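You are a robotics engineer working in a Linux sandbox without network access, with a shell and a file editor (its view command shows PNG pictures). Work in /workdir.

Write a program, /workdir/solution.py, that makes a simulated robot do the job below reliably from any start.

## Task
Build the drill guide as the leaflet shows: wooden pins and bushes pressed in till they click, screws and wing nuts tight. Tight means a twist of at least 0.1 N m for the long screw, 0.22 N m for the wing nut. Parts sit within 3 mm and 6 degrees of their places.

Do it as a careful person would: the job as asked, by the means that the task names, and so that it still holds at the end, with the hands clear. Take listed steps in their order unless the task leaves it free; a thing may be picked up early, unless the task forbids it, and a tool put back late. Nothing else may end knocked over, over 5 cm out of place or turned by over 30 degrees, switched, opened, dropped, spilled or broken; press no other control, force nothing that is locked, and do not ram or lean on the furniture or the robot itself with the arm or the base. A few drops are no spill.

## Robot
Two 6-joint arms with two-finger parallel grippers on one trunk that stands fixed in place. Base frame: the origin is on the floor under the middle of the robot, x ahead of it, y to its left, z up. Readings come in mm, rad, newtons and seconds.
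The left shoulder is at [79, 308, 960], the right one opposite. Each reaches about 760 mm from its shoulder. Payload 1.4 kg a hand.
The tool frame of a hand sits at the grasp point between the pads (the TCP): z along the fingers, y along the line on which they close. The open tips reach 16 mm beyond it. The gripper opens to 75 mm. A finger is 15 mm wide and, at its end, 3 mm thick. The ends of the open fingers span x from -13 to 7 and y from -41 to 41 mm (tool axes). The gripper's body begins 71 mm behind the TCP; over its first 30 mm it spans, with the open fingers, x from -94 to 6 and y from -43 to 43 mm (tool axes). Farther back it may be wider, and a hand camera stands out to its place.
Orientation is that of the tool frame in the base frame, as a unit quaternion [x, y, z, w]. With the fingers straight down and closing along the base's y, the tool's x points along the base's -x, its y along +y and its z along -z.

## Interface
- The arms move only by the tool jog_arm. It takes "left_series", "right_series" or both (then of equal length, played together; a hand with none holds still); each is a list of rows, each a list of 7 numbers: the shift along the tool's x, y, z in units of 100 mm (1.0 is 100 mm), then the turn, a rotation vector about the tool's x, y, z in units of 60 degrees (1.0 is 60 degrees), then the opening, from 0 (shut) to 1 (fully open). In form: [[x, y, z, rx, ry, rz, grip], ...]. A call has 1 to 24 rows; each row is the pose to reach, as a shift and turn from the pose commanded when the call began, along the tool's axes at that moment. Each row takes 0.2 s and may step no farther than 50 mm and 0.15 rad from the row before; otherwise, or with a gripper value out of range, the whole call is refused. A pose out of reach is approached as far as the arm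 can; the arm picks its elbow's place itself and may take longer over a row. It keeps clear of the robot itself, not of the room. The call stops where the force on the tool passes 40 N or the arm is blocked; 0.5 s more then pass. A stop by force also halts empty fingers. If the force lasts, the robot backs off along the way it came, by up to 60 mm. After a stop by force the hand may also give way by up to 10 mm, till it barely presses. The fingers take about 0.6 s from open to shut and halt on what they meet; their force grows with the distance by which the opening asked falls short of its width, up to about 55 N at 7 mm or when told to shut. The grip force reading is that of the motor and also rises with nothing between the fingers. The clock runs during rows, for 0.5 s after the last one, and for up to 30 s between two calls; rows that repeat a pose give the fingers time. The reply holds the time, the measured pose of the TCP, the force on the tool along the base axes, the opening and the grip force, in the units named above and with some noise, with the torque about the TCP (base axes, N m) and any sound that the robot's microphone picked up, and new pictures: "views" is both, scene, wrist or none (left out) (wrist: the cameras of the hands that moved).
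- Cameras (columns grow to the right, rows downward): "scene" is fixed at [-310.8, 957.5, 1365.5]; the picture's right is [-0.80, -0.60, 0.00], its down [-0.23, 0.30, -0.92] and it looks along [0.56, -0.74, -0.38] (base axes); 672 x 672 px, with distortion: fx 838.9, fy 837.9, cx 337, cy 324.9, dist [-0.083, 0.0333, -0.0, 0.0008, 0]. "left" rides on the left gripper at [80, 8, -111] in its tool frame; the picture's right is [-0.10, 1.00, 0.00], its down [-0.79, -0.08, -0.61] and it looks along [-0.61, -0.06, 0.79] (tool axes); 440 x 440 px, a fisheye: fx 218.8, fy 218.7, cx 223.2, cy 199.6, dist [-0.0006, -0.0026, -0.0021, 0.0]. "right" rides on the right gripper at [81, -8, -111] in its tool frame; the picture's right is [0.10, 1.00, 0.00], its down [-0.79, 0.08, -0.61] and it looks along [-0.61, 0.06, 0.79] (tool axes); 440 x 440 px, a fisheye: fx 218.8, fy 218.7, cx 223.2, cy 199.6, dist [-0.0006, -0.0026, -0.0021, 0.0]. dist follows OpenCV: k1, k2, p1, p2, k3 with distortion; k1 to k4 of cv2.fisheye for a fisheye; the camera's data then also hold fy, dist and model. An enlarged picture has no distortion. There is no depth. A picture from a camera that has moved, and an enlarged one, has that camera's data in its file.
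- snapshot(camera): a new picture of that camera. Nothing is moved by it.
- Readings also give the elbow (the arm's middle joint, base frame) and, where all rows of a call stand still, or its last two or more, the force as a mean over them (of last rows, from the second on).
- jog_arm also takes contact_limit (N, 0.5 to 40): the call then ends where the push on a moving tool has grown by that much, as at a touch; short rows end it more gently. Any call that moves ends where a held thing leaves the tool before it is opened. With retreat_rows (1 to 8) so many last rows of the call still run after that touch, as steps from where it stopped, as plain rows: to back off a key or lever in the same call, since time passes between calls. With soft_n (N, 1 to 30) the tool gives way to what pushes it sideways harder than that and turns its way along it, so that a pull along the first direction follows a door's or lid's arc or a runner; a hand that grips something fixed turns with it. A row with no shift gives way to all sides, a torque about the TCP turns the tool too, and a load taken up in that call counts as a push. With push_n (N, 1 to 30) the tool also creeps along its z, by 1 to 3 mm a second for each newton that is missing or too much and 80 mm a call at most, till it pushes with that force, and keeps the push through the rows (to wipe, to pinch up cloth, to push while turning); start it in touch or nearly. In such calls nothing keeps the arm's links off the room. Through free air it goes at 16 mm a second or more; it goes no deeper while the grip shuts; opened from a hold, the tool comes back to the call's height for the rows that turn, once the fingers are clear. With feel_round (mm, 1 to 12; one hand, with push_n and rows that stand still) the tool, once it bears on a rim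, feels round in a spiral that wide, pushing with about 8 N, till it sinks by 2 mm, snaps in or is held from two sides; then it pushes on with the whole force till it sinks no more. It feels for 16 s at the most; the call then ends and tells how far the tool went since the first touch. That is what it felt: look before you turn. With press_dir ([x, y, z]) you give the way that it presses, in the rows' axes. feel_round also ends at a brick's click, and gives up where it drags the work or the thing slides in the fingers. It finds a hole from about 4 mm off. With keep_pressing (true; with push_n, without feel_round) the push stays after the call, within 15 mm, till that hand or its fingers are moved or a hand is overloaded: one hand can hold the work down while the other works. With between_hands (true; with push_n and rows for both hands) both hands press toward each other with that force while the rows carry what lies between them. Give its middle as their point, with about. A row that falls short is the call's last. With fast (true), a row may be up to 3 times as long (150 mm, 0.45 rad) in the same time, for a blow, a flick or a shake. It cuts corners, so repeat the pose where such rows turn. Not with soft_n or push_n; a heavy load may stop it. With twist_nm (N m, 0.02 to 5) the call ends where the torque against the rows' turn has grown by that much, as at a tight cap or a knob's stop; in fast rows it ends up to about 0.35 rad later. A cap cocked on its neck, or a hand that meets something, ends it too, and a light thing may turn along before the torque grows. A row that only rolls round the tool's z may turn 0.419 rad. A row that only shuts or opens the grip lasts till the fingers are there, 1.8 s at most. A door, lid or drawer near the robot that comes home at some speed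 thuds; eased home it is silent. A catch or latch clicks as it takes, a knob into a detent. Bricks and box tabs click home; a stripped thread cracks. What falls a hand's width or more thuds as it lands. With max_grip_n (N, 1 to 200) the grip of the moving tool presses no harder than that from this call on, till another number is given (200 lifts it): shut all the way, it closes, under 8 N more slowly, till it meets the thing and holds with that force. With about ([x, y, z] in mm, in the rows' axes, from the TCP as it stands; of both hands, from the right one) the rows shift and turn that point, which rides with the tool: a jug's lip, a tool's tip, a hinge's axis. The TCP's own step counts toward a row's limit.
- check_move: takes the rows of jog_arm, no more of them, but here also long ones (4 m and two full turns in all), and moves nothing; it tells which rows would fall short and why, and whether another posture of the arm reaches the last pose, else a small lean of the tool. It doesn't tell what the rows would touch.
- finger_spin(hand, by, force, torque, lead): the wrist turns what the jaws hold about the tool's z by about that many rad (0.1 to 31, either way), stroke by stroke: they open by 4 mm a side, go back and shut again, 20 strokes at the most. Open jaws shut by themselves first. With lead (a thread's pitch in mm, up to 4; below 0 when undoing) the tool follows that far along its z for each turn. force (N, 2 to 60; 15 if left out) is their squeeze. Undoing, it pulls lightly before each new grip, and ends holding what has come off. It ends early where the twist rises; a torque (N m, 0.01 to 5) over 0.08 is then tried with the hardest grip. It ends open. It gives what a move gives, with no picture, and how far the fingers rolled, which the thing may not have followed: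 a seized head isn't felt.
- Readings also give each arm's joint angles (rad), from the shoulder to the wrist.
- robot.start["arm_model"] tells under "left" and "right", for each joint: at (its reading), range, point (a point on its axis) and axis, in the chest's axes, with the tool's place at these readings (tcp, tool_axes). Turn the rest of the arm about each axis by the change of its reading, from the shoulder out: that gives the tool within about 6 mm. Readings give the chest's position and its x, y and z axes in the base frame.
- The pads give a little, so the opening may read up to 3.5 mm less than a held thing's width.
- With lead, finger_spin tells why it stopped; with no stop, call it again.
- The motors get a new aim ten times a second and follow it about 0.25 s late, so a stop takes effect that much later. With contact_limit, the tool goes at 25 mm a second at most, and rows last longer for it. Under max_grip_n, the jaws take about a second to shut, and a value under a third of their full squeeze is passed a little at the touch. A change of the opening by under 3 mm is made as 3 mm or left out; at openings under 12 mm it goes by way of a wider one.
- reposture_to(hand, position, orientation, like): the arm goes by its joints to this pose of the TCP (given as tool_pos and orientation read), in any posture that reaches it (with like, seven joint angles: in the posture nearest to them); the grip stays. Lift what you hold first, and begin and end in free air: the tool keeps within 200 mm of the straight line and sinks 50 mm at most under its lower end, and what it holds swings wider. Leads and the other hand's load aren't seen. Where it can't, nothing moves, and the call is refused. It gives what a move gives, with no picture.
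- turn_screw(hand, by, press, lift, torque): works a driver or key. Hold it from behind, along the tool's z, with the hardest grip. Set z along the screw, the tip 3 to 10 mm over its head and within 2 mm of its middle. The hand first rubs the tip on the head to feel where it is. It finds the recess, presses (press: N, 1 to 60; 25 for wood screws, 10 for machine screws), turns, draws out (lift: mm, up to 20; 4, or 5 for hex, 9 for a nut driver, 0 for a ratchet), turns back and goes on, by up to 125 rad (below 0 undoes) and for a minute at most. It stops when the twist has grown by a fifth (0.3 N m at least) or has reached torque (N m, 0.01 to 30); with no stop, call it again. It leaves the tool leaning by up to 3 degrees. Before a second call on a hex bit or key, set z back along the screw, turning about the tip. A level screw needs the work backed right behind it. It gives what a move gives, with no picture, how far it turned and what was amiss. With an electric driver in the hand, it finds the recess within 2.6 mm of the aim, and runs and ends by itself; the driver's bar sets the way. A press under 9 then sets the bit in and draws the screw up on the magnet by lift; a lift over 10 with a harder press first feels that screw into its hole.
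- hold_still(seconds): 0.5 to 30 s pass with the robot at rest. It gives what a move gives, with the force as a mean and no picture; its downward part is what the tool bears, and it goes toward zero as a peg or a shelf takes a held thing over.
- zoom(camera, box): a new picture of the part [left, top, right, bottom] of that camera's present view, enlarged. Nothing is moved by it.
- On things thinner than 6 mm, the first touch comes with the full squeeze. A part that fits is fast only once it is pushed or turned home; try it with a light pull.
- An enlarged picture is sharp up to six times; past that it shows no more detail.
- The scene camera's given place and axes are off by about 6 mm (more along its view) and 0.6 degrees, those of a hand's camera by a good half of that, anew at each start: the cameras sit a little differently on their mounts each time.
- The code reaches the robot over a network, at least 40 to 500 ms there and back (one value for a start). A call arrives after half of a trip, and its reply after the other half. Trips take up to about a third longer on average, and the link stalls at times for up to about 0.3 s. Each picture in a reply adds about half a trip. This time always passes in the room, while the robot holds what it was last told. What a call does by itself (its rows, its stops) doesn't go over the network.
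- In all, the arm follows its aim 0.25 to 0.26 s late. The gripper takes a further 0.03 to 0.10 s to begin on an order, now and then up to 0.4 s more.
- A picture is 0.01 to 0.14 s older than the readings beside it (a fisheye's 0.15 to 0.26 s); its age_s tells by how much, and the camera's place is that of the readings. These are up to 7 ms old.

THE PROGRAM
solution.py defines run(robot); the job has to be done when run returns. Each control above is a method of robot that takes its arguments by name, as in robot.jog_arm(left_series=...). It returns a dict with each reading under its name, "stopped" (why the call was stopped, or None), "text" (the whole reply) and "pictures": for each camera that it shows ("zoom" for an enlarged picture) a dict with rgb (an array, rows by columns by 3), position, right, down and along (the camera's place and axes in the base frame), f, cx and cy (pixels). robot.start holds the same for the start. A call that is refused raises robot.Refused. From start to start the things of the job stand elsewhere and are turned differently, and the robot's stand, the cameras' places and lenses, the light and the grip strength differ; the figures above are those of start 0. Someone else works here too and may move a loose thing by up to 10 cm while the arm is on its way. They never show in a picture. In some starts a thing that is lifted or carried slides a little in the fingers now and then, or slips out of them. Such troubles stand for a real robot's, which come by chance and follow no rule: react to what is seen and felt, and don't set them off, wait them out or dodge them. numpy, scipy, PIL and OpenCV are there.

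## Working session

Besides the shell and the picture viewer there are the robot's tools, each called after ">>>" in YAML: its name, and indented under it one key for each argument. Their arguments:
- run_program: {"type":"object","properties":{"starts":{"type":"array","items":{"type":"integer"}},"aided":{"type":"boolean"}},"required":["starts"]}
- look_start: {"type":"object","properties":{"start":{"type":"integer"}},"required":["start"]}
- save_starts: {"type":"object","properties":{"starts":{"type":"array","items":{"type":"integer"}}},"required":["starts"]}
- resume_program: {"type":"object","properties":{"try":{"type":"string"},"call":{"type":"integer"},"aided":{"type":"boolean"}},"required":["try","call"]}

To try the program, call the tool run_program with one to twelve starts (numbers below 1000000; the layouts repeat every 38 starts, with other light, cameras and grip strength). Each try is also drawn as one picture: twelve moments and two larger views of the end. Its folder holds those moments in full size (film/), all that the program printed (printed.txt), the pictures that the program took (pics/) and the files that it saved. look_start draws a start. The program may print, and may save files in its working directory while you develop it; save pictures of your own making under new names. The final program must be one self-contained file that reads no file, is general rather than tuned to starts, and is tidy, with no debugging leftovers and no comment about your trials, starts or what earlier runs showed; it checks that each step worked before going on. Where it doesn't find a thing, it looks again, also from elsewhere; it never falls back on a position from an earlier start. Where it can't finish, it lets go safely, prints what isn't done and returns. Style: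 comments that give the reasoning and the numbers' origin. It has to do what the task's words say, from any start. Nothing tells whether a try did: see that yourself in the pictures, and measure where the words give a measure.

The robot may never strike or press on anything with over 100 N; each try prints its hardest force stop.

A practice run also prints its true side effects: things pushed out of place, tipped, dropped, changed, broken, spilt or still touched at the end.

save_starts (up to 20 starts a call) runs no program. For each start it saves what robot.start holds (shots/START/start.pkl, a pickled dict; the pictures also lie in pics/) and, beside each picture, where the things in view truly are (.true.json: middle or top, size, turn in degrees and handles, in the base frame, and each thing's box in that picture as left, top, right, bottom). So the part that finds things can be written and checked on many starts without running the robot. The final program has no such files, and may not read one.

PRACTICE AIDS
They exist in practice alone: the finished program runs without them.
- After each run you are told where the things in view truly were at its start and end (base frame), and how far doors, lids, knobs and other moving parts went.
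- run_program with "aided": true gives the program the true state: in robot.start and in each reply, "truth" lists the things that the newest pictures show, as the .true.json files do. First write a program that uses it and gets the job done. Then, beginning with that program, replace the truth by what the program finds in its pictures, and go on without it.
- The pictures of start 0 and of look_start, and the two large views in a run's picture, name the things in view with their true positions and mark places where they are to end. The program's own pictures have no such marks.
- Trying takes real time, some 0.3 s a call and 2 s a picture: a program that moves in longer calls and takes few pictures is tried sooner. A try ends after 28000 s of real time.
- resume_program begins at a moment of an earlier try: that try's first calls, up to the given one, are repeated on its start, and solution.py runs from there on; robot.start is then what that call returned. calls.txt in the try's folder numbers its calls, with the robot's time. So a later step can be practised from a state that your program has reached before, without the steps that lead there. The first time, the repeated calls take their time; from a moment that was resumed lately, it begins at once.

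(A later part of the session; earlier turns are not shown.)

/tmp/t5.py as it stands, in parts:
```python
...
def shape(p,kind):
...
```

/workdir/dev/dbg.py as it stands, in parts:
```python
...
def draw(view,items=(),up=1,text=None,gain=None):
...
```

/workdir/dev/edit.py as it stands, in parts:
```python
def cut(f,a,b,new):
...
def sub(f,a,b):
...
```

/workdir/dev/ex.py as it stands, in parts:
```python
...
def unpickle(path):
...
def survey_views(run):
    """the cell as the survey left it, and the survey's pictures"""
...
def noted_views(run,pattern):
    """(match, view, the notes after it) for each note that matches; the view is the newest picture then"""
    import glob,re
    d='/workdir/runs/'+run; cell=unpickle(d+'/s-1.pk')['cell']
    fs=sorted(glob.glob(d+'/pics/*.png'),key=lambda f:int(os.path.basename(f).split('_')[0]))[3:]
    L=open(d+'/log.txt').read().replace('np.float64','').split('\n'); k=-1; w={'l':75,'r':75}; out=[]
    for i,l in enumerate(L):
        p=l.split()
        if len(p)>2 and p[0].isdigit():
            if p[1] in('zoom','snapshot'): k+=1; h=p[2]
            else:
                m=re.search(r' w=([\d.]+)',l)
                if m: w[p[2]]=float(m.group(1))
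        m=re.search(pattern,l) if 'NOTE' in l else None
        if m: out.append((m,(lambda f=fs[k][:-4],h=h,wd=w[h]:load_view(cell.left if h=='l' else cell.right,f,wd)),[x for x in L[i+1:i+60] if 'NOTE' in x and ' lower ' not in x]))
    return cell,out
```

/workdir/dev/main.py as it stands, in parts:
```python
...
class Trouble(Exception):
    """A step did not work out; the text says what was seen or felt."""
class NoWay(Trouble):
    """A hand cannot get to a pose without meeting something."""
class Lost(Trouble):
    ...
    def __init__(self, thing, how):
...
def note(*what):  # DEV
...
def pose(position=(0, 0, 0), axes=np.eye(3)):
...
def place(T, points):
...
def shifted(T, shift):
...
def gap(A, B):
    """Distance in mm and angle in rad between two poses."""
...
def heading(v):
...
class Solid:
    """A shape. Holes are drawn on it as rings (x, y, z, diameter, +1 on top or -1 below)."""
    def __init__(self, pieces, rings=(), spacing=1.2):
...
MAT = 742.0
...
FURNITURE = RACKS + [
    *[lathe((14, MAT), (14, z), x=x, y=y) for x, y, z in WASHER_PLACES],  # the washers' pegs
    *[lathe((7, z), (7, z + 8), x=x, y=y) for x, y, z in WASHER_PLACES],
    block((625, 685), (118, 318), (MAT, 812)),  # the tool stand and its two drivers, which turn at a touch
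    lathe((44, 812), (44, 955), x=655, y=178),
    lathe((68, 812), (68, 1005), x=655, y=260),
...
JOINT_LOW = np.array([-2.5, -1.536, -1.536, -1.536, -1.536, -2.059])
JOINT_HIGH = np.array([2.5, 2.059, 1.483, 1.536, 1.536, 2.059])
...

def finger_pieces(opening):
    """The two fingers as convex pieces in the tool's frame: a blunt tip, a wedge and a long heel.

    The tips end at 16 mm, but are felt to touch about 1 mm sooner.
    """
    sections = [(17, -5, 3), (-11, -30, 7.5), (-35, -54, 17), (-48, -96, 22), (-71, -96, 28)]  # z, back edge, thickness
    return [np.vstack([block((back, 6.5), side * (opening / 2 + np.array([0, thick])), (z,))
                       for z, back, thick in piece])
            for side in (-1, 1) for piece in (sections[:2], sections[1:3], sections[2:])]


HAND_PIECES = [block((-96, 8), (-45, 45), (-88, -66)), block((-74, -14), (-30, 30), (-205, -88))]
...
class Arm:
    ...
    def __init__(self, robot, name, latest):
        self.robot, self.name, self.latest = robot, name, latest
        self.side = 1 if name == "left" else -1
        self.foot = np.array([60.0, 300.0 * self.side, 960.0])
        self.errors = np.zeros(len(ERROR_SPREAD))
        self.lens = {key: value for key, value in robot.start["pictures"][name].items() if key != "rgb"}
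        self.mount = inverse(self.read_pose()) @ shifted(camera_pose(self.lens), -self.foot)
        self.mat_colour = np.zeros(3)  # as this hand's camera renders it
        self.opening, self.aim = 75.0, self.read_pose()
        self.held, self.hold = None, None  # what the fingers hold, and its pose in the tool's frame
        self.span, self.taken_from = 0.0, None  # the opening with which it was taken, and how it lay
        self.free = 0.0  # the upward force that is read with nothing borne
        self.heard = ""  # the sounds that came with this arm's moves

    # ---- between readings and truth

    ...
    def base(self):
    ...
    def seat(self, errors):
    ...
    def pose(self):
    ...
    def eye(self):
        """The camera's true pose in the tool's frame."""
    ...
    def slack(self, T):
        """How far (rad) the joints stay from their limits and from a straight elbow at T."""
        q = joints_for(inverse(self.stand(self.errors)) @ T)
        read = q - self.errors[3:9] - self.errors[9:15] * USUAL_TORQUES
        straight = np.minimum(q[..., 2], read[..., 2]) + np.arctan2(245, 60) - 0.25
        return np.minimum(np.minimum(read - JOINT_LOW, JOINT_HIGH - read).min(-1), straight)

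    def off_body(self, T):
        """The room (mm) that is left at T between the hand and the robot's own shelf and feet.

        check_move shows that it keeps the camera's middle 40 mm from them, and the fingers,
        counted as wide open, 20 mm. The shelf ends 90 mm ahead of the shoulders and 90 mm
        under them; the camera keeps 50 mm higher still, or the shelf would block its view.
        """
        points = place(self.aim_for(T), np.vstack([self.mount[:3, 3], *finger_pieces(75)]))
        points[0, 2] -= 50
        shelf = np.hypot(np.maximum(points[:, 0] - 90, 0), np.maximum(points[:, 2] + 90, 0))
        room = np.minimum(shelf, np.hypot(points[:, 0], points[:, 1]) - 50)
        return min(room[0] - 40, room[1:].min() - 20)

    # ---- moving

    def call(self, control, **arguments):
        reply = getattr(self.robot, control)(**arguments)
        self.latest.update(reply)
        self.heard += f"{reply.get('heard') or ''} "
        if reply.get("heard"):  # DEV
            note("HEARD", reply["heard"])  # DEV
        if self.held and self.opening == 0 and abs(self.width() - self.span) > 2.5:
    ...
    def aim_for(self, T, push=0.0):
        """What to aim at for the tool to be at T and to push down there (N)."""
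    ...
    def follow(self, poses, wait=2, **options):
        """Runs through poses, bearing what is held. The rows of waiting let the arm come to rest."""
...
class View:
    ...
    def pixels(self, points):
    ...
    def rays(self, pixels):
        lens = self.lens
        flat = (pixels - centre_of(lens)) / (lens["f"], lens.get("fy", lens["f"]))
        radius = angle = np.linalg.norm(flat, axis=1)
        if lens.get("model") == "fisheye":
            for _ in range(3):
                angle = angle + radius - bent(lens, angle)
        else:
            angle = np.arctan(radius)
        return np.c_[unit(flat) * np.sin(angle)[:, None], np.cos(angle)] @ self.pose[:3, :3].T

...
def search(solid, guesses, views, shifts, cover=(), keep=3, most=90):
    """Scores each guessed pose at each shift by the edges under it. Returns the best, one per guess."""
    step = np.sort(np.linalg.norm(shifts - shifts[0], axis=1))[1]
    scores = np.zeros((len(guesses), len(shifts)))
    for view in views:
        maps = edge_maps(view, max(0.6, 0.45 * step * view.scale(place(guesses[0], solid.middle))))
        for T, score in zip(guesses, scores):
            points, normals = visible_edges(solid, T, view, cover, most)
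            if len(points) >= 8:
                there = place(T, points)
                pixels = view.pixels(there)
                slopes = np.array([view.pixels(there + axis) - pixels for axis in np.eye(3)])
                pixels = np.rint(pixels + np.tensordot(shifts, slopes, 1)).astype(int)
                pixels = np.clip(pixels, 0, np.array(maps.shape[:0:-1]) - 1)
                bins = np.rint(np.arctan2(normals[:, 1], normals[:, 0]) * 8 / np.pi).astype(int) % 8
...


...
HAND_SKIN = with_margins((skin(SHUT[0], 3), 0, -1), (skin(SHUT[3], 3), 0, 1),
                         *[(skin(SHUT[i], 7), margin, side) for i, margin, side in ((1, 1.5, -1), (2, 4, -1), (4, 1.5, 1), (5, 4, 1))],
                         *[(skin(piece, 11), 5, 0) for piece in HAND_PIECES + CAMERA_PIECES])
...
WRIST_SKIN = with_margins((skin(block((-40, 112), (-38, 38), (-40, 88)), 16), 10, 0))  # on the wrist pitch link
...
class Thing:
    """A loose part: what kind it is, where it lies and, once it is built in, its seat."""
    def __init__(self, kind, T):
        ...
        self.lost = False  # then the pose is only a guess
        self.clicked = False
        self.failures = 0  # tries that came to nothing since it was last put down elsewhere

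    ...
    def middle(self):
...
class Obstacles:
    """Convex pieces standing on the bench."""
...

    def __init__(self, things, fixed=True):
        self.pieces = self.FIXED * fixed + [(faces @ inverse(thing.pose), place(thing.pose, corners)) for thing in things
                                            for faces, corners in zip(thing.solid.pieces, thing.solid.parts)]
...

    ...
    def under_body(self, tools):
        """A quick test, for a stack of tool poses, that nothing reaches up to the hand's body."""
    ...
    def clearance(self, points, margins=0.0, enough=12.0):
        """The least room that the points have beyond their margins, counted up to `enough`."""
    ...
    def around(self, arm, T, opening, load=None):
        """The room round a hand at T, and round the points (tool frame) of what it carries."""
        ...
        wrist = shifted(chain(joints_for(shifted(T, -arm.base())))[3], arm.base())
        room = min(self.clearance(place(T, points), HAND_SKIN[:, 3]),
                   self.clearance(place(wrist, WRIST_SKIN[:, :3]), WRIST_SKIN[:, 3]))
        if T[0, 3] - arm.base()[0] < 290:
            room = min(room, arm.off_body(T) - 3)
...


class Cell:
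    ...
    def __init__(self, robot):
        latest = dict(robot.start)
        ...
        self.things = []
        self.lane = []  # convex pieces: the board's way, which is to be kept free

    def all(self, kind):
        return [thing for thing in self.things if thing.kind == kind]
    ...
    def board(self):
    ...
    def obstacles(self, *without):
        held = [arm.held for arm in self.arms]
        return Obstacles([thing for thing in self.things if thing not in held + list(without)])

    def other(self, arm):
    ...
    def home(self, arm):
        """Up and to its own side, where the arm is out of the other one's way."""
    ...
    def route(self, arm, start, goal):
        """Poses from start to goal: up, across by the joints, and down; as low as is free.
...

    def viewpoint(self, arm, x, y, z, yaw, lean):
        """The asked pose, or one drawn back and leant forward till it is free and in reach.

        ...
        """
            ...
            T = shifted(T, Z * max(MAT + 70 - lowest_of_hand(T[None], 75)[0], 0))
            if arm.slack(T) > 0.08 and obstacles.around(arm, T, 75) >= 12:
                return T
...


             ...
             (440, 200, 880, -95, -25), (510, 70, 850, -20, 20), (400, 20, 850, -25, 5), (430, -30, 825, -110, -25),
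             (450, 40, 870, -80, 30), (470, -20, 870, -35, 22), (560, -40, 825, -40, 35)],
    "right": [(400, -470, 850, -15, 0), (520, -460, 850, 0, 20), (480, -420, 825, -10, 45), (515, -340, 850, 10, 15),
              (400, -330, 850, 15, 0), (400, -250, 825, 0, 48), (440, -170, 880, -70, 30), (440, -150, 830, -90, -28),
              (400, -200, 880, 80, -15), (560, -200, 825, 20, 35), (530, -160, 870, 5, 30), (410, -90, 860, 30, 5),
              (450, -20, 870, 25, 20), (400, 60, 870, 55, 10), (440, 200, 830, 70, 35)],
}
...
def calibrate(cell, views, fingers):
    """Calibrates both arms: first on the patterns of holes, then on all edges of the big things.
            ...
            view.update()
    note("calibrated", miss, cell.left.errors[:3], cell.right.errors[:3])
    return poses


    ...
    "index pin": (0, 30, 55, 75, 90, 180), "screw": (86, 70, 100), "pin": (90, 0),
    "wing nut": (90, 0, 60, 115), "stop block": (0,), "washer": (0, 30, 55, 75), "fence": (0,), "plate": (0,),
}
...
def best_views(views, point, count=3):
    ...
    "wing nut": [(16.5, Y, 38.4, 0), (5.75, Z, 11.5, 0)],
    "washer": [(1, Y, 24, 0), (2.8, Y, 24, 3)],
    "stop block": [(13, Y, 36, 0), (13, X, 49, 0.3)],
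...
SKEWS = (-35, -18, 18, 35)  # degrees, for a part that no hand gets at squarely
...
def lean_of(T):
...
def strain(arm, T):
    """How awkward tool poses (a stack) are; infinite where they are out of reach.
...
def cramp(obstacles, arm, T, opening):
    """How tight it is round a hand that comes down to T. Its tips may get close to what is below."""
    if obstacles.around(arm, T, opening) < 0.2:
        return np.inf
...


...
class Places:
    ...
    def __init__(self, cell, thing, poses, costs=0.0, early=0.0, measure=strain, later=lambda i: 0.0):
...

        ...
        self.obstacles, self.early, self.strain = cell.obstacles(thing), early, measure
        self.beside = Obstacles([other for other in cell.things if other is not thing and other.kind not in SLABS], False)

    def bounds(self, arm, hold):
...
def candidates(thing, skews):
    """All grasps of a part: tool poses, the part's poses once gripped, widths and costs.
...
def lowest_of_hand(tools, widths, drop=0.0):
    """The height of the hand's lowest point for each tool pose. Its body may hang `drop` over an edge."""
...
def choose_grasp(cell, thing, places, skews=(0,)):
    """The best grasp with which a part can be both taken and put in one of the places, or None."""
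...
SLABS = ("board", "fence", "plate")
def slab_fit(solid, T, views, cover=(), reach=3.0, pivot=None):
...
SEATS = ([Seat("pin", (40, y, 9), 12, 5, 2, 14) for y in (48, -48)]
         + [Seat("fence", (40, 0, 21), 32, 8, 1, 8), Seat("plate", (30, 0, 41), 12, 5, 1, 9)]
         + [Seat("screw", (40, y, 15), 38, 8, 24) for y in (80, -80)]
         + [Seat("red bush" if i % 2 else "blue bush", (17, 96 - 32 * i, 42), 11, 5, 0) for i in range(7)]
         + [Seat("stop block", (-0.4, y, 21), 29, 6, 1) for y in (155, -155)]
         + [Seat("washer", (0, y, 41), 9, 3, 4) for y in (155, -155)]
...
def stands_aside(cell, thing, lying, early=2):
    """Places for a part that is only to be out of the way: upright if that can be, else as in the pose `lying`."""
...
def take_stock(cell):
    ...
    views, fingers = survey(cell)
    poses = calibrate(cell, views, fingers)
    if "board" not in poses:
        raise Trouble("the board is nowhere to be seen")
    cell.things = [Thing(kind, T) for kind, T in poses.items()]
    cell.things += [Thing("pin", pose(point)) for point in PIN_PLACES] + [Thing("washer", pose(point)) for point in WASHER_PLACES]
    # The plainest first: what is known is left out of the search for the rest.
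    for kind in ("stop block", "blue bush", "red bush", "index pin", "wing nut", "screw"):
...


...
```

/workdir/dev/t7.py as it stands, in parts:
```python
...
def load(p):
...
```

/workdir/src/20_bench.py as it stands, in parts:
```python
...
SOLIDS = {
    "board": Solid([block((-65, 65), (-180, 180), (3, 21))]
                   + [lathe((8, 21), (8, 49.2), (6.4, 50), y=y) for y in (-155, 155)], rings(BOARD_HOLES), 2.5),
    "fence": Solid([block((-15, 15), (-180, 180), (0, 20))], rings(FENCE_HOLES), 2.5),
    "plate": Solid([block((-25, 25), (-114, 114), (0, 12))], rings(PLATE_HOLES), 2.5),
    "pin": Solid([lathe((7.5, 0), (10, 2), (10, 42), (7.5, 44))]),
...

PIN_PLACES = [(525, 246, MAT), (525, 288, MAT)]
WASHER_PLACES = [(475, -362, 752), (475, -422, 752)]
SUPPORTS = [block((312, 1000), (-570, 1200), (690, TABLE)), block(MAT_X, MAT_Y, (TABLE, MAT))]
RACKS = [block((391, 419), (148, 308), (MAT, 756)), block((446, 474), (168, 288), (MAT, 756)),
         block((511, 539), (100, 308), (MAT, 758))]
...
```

View /tmp/m.png

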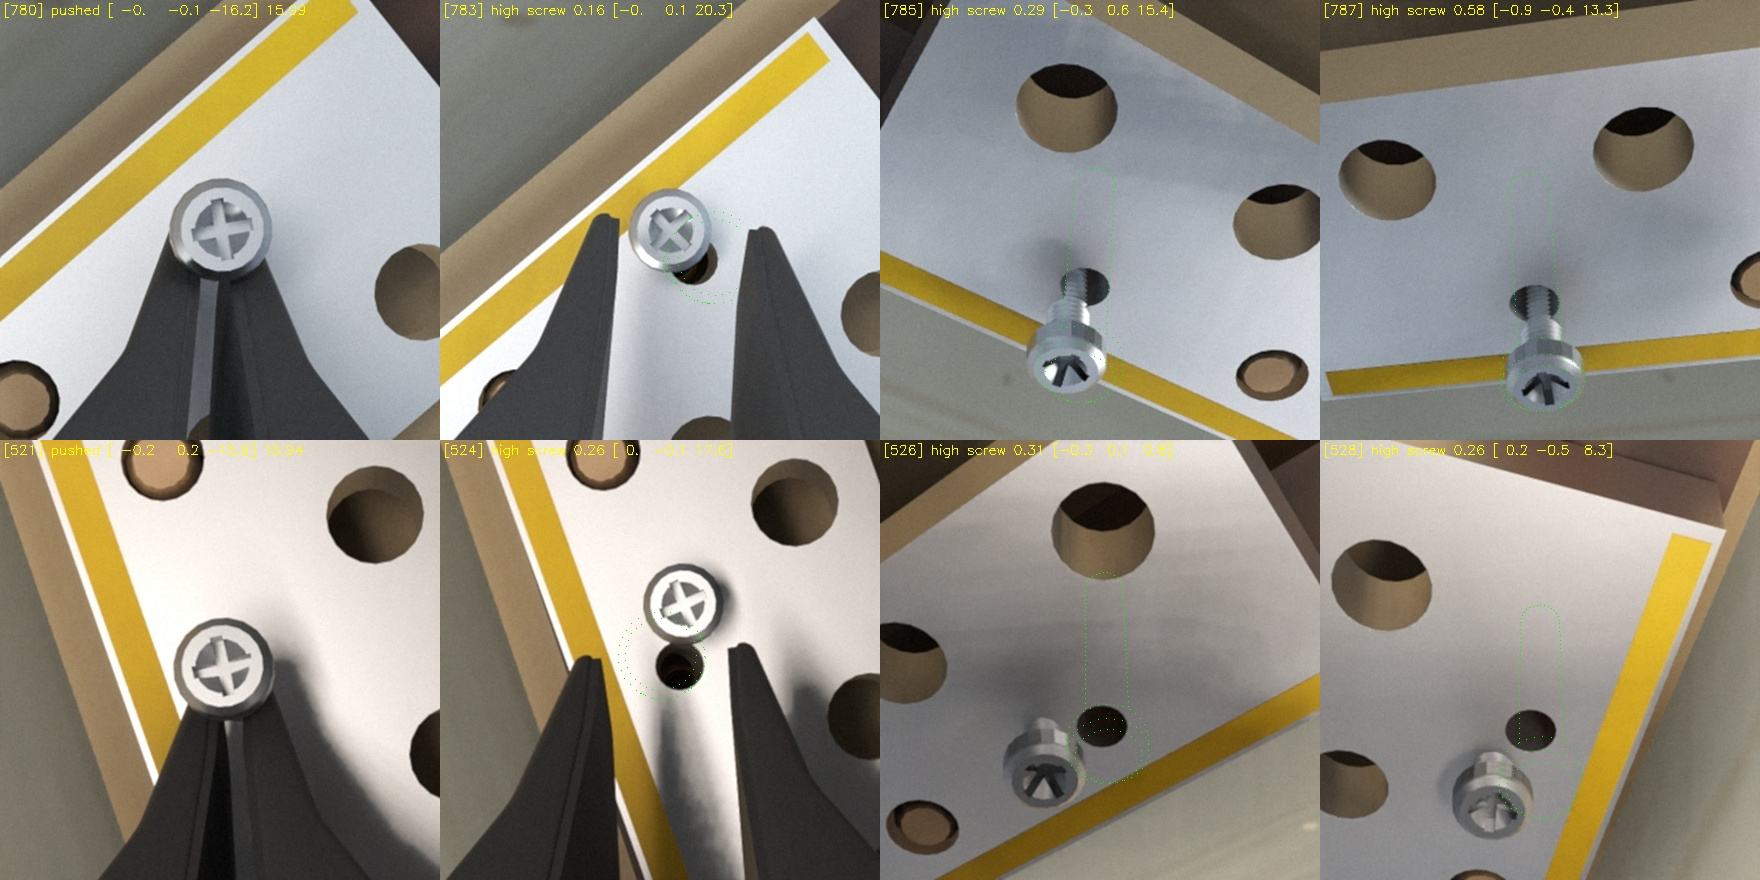

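```bash
cd /workdir; python - <<'E'
import json,glob
off={0:(0,0),1:(-100,0),2:(100,-50),3:(0,100),4:(-100,50),5:(0,100),6:(-100,0),7:(0,-50),8:(0,50),9:(0,-50),10:(-50,-50),11:(-50,100),12:(50,100),13:(100,100),14:(50,0),15:(-100,50),16:(50,0),17:(-50,50),18:(50,100),19:(-100,100)}
for s in range(20):
    T={}
    for f in glob.glob(f'shots/{s}/pics/*.true.json'):
        for t in json.load(open(f))['things']:
            if 'centre' in t: T[(t['name'],round(t['centre'][0]-off[s][0]),round(t['centre'][1]-off[s][1]))]=t.get('yaw')
    print(s,[(k[0][:9],k[1],k[2],y) for k,y in T.items() if 'screw' in k[0] and 'driver' not in k[0]], 'far:',[(k[0][:9],k[1],k[2]) for k in T if 560<k[1]<700 and k[2]<330 and 'driver' not in k[0] and 'board' not in k[0] and 'leaf' not in k[0]])
E
grep -h "stock" runs/074_start11/log.txt | cut -c1-900
```

```text
0 [('long scre', 329, 219, 108.0)] far: [('stop bloc', 573, -484), ('red drill', 598, 149), ('blue dril', 599, 211)]
1 [('long scre', 360, 34, -19.0)] far: [('red drill', 565, 236)]
2 [('long scre', 369, 305, 15.0)] far: []
3 [('long scre', 567, 172, 174.0)] far: [('red drill', 589, 136), ('blue dril', 573, 287), ('long scre', 567, 172)]
4 [('long scre', 406, 51, -28.0)] far: [('red drill', 564, 107), ('red drill', 587, 185)]
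5 [('long scre', 589, 257, 101.0)] far: [('long scre', 589, 257)]
6 [('long scre', 596, 326, 87.0)] far: [('blue dril', 581, 136), ('long scre', 596, 326)]
7 [('long scre', 385, 106, 24.0)] far: [('red drill', 619, 97), ('blue dril', 590, 229)]
8 [('long scre', 345, 169, 160.0)] far: [('blue dril', 598, 315), ('blue dril', 579, 180)]
9 [('long scre', 566, 243, 99.0)] far: [('index pin', 580, 308), ('red drill', 573, 191), ('red drill', 597, 245), ('long scre', 566, 243)]
10 [('long scre', 586, 226, 102.0)] far: [('blue dril', 571, 105), ('long scre', 586, 226)]
11 [('long scre', 635, 104, 61.0)] far: [('blue dril', 566, 254), ('long scre', 635, 104)]
12 [('long scre', 367, 271, 82.0)] far: [('blue dril', 566, 300)]
13 [('long scre', 589, 247, -20.0)] far: [('long scre', 589, 247)]
14 [('long scre', 335, 25, -167.0)] far: [('stop bloc', 581, -414), ('index pin', 567, 325), ('blue dril', 583, 232)]
15 [('long scre', 376, 328, 134.0)] far: [('stop bloc', 606, -390), ('index pin', 598, 218), ('red drill', 571, 162), ('blue dril', 587, 268)]
16 [('long scre', 354, 188, 29.0)] far: [('blue dril', 580, 194)]
17 [('long scre', 336, 222, 14.0)] far: [('blue dril', 583, 126)]
18 [('long scre', 449, 350, 55.0)] far: [('blue dril', 567, 121)]
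19 [('long scre', 336, 158, 28.0)] far: [('stop bloc', 585, -508)]
  NOTE [85] stock -1 [('plate', 385.0, -112.0, 748.0, 0), ('board', 570.0, -112.0, 768.0, 0), ('fence', 467.0, -127.0, 752.0, 0), ('pin', 525.0, 246.0, 764.0, 0), ('pin', 525.0, 288.0, 764.0, 0), ('washer', 475.0, -362.0, 753.0, 0), ('washer', 475.0, -422.0, 753.0, 0), ('stop block', 342.0, -369.0, 752.0, 0), ('stop block', 408.0, -532.0, 752.0, 0), ('blue bush', 344.0, 334.0, 753.0, 0), ('blue bush', 566.0, 254.0, 753.0, 0), ('blue bush', 337.0, 79.0, 753.0, 0), ('blue bush', 412.0, 346.0, 741.0, 0), ('red bush', 423.0, 60.0, 753.0, 0), ('red bush', 468.0, 146.0, 753.0, 17), ('red bush', 336.0, 201.0, 753.0, 0), ('index pin', 485.0, 102.0, 763.0, 0), ('wing nut', 575.0, -383.0, 750.0, 90), ('wing nut', 602.0, -455.0, 750.0, 90), ('screw', 631.0, 103.0, 747.0, 83), ('screw', 600.0, 148.0, 747.0, 84)] t=153 cpu=58
```

```bash
cd /workdir; cat > /tmp/t7.py <<'E'
import sys; sys.path.insert(0,'/workdir/dev')
from ex import *
cell,views=survey_views('074_start11')
p=np.array([635,104,747.]); ims=[]
stand=Solid([FURNITURE[7]],spacing=3); print(FURNITURE[7].min(0),FURNITURE[7].max(0))
for v in best_views(views,p,4):
    im=draw(v,[(stand,np.eye(4),(0,255,0))],text='')
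    c=v.pixels(p[None])[0]*im.shape[0]/440; h=int(70*im.shape[0]/440); c=np.clip(c,h,im.shape[0]-h).astype(int)
    ims.append(cv2.resize(im[c[1]-h:c[1]+h,c[0]-h:c[0]+h],(440,440)))
cv2.imwrite('/tmp/m.png',np.hstack(ims)[...,::-1])
E
OMP_NUM_THREADS=1 python /tmp/t7.py
```

```text
[625. 118. 742.] [685. 318. 812.]
```

View /tmp/m.png

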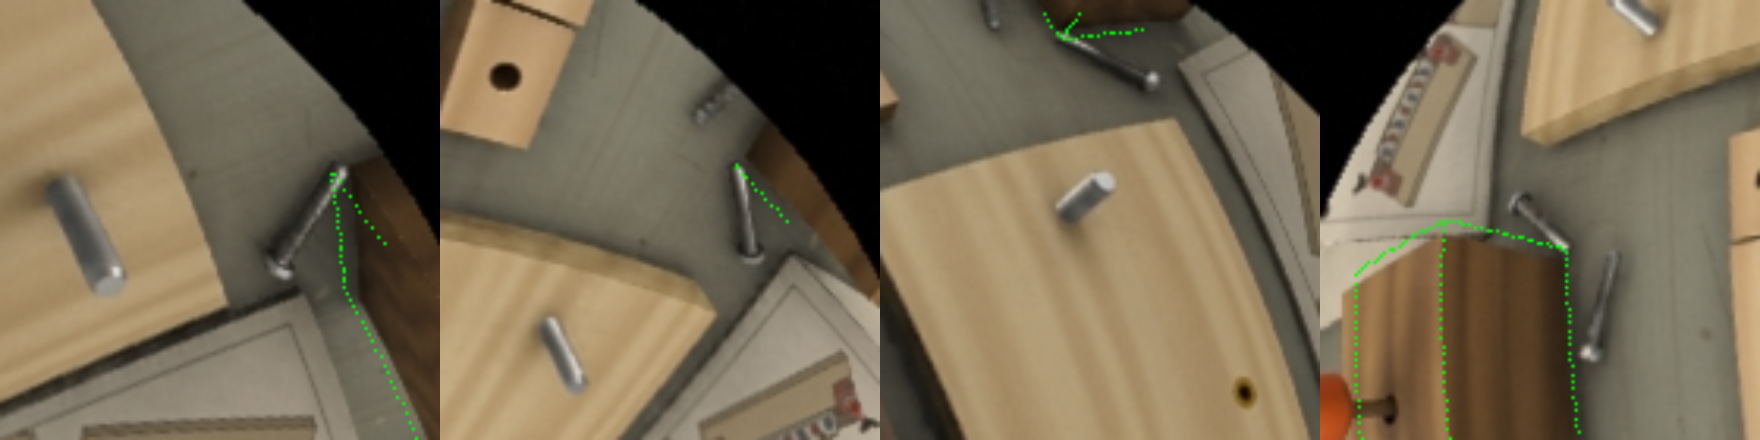

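```bash
cd /workdir; cat > /tmp/t8.py <<'E'
import sys; sys.path.insert(0,'/workdir/dev')
from ex import *
cell=unpickle('runs/074_start11/s4.pk')['cell']
for t in cell.things:
    if t.seat: t.seat=[s for s in SEATS if s.kind==t.kind and np.allclose(s.local[:2,3],t.seat.local[:2,3])][0]
t=[t for t in cell.all('screw') if not t.seat][0]; print(t.middle,t.pose[:3,2],cell.board.pose[:3,3],[a.base() for a in cell.arms])
ob=cell.obstacles(t)
for sk in((0,),SKEWS):
    tools,parts,widths,costs=candidates(t,sk); floor=MAT
    a=lowest_of_hand(tools,widths,12)>floor; b=ob.under_body(tools); print(len(tools),a.sum(),(a&b).sum())
    for arm in cell.arms:
        s=strain(arm,tools); ok=np.nonzero(a&b&np.isfinite(s))[0]; print(arm.name,np.isfinite(s).sum(),len(ok))
        r=[(round(ob.around(arm,tools[i],widths[i]+6),1),round(ob.around(arm,shifted(tools[i],20*Z),widths[i]+6),1),round(lean_of(tools[i])),round(np.degrees(heading(tools[i][:3,1]))-90),widths[i],round(s[i],1)) for i in ok]
        print(str(sorted(r)[::-1][:8]).replace('np.float64',''))
print(choose_grasp(cell,t,stands_aside(cell,t,t.pose)),choose_grasp(cell,t,stands_aside(cell,t,t.pose),SKEWS))
E
OMP_NUM_THREADS=1 python /tmp/t8.py
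```

```text
[631.  103.3 747.3] [-0.7  0.7  0.1] [ 500.3 -118.3  742.2] [array([111.1, 199.6, 957.4]), array([ 101.4, -402.4,  959.2])]
4416 1112 158
left 1224 74
[((-0.9), (3.7), 21, -47, np.int64(6), (2.8)), ((-1.0), (2.7), 27, -47, np.int64(6), (2.9)), ((-1.0), (-1.0), 48, -47, np.int64(11), (4.0)), ((-1.0), (-1.0), 45, -47, np.int64(11), (3.7)), ((-1.0), (-1.0), 42, -47, np.int64(11), (3.6)), ((-1.0), (-1.0), 39, -47, np.int64(11), (3.4)), ((-1.0), (-1.0), 33, -47, np.int64(11), (3.1)), ((-1.1), (1.5), 33, -47, np.int64(6), (3.1))]
right 2 0
[]
17664 4448 560
left 5249 319
[((-0.4), (4.7), 3, -82, np.int64(6), (2.9)), ((-0.4), (0.1), -3, -82, np.int64(6), (3.1)), ((-0.5), (0.1), -9, -82, np.int64(6), (3.4)), ((-0.6), (3.8), 9, -65, np.int64(6), (2.8)), ((-0.6), (2.2), 9, -82, np.int64(6), (2.8)), ((-0.6), (0.2), -15, -82, np.int64(6), (3.7)), ((-0.7), (7.8), -3, -82, np.int64(6), (3.1)), ((-0.7), (2.0), 15, -65, np.int64(6), (2.7))]
right 2 0
[]
None None
```

```bash
cd /workdir; cat > /tmp/e1.py <<'E'
import sys; sys.path.insert(0,'/workdir/dev')
from edit import *
# ---- arm
sub('30_arm.py','''        self.heard = ""  # the sounds that came with this arm's moves
''','''        self.heard = ""  # the sounds that came with this arm's moves
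        self.barred = []  # poses that it has failed to get to in the present step
''')
sub('30_arm.py','''        """How far (rad) the joints stay from their limits and from a straight elbow at T."""
''','''        """How far (rad) the joints stay from their limits and from a straight elbow at T.

        The wrist also has to keep off the robot's shelf and the other arm at rest; 150 mm count as 1 rad.
        """
''')
sub('30_arm.py','''        return np.minimum(np.minimum(read - JOINT_LOW, JOINT_HIGH - read).min(-1), straight)
''','''        x, y, z = np.moveaxis(T[..., :3, 3] - 166.3 * T[..., :3, 2] - 44 * T[..., :3, 0] - self.base(), -1, 0)
        room = np.minimum(off_shelf(x, z), np.hypot(np.maximum(x - 311, 0), np.maximum(self.side * (y - 35) + 590, 0)))
        return np.min([np.minimum(read - JOINT_LOW, JOINT_HIGH - read).min(-1), straight, (room - 50) / 150], 0)

    def is_barred(self, T):
        return any(distance < 40 and angle < 0.2 for distance, angle in (gap(T, other) for other in self.barred))
''')
cut('30_arm.py','''        check_move shows that it keeps the camera's''','''    # ---- moving''','''        check_move shows that it keeps the camera's middle 40 mm from them, and the hand, with the
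        fingers wide open, 20 mm. The camera keeps 50 mm higher still, or the shelf would block its view.
        """
        x, y, z = place(self.aim_for(T), np.vstack([self.mount[:3, 3], HAND_PIECES[0], *finger_pieces(75)])).T
        z[0] -= 50
        room = np.minimum(off_shelf(x, z), np.hypot(x, y) - 50)
        return min(room[0] - 40, room[1:].min() - 20)

''')
sub('30_arm.py','''def finger_pieces(opening):''','''def off_shelf(x, z):
    """The distance from the shelf that the arms stand on: it ends 90 mm ahead of their feet and 90 mm under them."""
    return np.hypot(np.maximum(x - 90, 0), np.maximum(z + 90, 0))


def finger_pieces(opening):''')
# ---- fit
sub('45_fit.py','''    scores = np.zeros((len(guesses), len(shifts)))
''','''    # Where the edges leave a shift open, as along a slab, the least one is to win.
    scores = np.tile(-0.04 * (shifts ** 2).sum(1) / (shifts ** 2).sum(1).max(), (len(guesses), 1))
''')
# ---- cell
sub('50_cell.py','''        self.clicked = False
''','''        self.clicked, self.fast = False, False
''')
sub('50_cell.py','''    def __init__(self, things, fixed=True):
''','''    def __init__(self, things, fixed=True, caution=1.0):
        self.caution = caution
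''')
sub('50_cell.py',"HAND_SKIN[:, 3]),\n                   self.clearance(place(wrist, WRIST_SKIN[:, :3]), WRIST_SKIN[:, 3]))","self.caution * HAND_SKIN[:, 3]),\n                   self.clearance(place(wrist, WRIST_SKIN[:, :3]), self.caution * WRIST_SKIN[:, 3]))")
sub('50_cell.py',"arm.base()[0] < 290","arm.base()[0] < 345")
sub('50_cell.py','''        self.lane = []  # convex pieces: the board's way, which is to be kept free
''','''        self.lane = []  # convex pieces: the board's way, which is to be kept free
        self.caution = 1.0  # the share of the margins round the hands that is kept; less where they leave no way
''')
sub('50_cell.py',"if thing not in held + list(without)])","if thing not in held + list(without)], caution=self.caution)")
cut('50_cell.py','''        for _ in range(3):
            poses, lack = self.route''','''    def viewpoint''','''        for _ in range(2):
            poses, lack = self.route(arm, arm.pose(), goal)
            if lack > 0:
                there, back = self.route(arm, arm.pose(), self.home(arm)), self.route(arm, self.home(arm), goal)
                if max(there[1], back[1]) < lack:
                    poses, lack = there[0] + back[0], max(there[1], back[1])
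            stopped = lack > 4 or arm.follow(poses)
            if not stopped:
                return
        arm.barred.append(goal)
        raise NoWay(f"no free way for the {arm.name} hand") if lack > 4 else Trouble(f"the {arm.name} arm was stopped: {stopped}")

''')
sub('50_cell.py',"obstacles.around(arm, T, 75) >= 12:","obstacles.around(arm, T, 75) >= 12 and not arm.is_barred(T):")
# ---- survey
sub('55_survey.py',"(470, -20, 870, -35, 22), (560, -40, 825, -40, 35)],","(470, -20, 870, -35, 22), (560, -40, 825, -40, 35),\n             (600, 10, 845, -25, 15), (550, -140, 840, -45, 15)],")
sub('55_survey.py',"(530, -160, 870, 5, 30), (410, -90, 860, 30, 5),\n              (450, -20, 870, 25, 20),","(530, -160, 870, 5, 30), (590, -90, 845, 25, 15),\n              (410, -90, 860, 30, 5), (450, -20, 870, 25, 20),")
sub('55_survey.py','''    note("calibrated", miss, cell.left.errors[:3], cell.right.errors[:3])
''','''    note("calibrated", miss, cell.left.errors[:3], cell.right.errors[:3], [slab_fit(SOLIDS[k], T, views)[1].round(2) for k, T in poses.items()])
    for kind in SLABS:
        if kind not in poses or slab_fit(SOLIDS[kind], poses[kind], views)[1] < 0.4:
            raise Trouble(f"the {kind} is nowhere to be seen")
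''')
sub('90_job.py','''    poses = calibrate(cell, views, fingers)
    if "board" not in poses:
        raise Trouble("the board is nowhere to be seen")
    cell.things = [Thing(kind, T) for kind, T in poses.items()]
    cell.things += [Thing("pin", pose(point)) for point in PIN_PLACES] + [Thing("washer", pose(point)) for point in WASHER_PLACES]
''','''    cell.things = [Thing(kind, T) for kind, T in calibrate(cell, views, fingers).items()]
    cell.things += [Thing(kind, pose(point)) for kind, points in HOLDERS.items() for point in points]
''')
sub('20_bench.py','''PIN_PLACES = [(525, 246, MAT), (525, 288, MAT)]
WASHER_PLACES = [(475, -362, 752), (475, -422, 752)]
''','''WASHER_PLACES = [(475, -362, 752), (475, -422, 752)]
HOLDERS = {"pin": [(525, 246, MAT), (525, 288, MAT)], "washer": WASHER_PLACES}  # in a rack and on pegs
''')
sub('60_parts.py','"washer": (0, 30, 55, 75)','"washer": (0, 30)')
# ---- grasps
sub('65_grasps.py','(2.8, Y, 24, 3)','(3, Y, 24, 3)')
sub('65_grasps.py',"    if obstacles.around(arm, T, opening) < 0.2:","    if arm.is_barred(T) or obstacles.around(arm, T, opening) < 0.2:")
sub('65_grasps.py','''        self.beside = Obstacles([other for other in cell.things if other is not thing and other.kind not in SLABS], False)
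''','''        floor = place(self.poses[0], thing.solid.corners)[:, 2].min()
        self.beside = Obstacles([other for other in cell.things if other is not thing and other.kind not in SLABS
                                 and (not other.seat or other.middle[2] > floor)], False)
''')
E
python /tmp/e1.py; grep -n "PIN_PLACES" src/* dev/*.py | grep -v main.py
```

```text
dev/prof.py:12:    cell.things += [Thing("pin", pose(point)) for point in PIN_PLACES] + [Thing("washer", pose(point)) for point in WASHER_PLACES]
dev/t11.py:9:    cell.things+=[Thing('pin',pose(p)) for p in PIN_PLACES]+[Thing('washer',pose(p)) for p in WASHER_PLACES]
dev/t22.py:24:    cell.things+=[Thing('pin',pose(p)) for p in PIN_PLACES]+[Thing('washer',pose(p)) for p in WASHER_PLACES]
dev/t3.py:17:    cell.things+=[Thing('pin',pose(p)) for p in PIN_PLACES]+[Thing('washer',pose(p)) for p in WASHER_PLACES]
dev/t4.py:5:    cell.things+=[Thing('pin',pose(p)) for p in PIN_PLACES]+[Thing('washer',pose(p)) for p in WASHER_PLACES]
dev/t6.py:5:    cell.things+=[Thing('pin',pose(p)) for p in PIN_PLACES]+[Thing('washer',pose(p)) for p in WASHER_PLACES]
```

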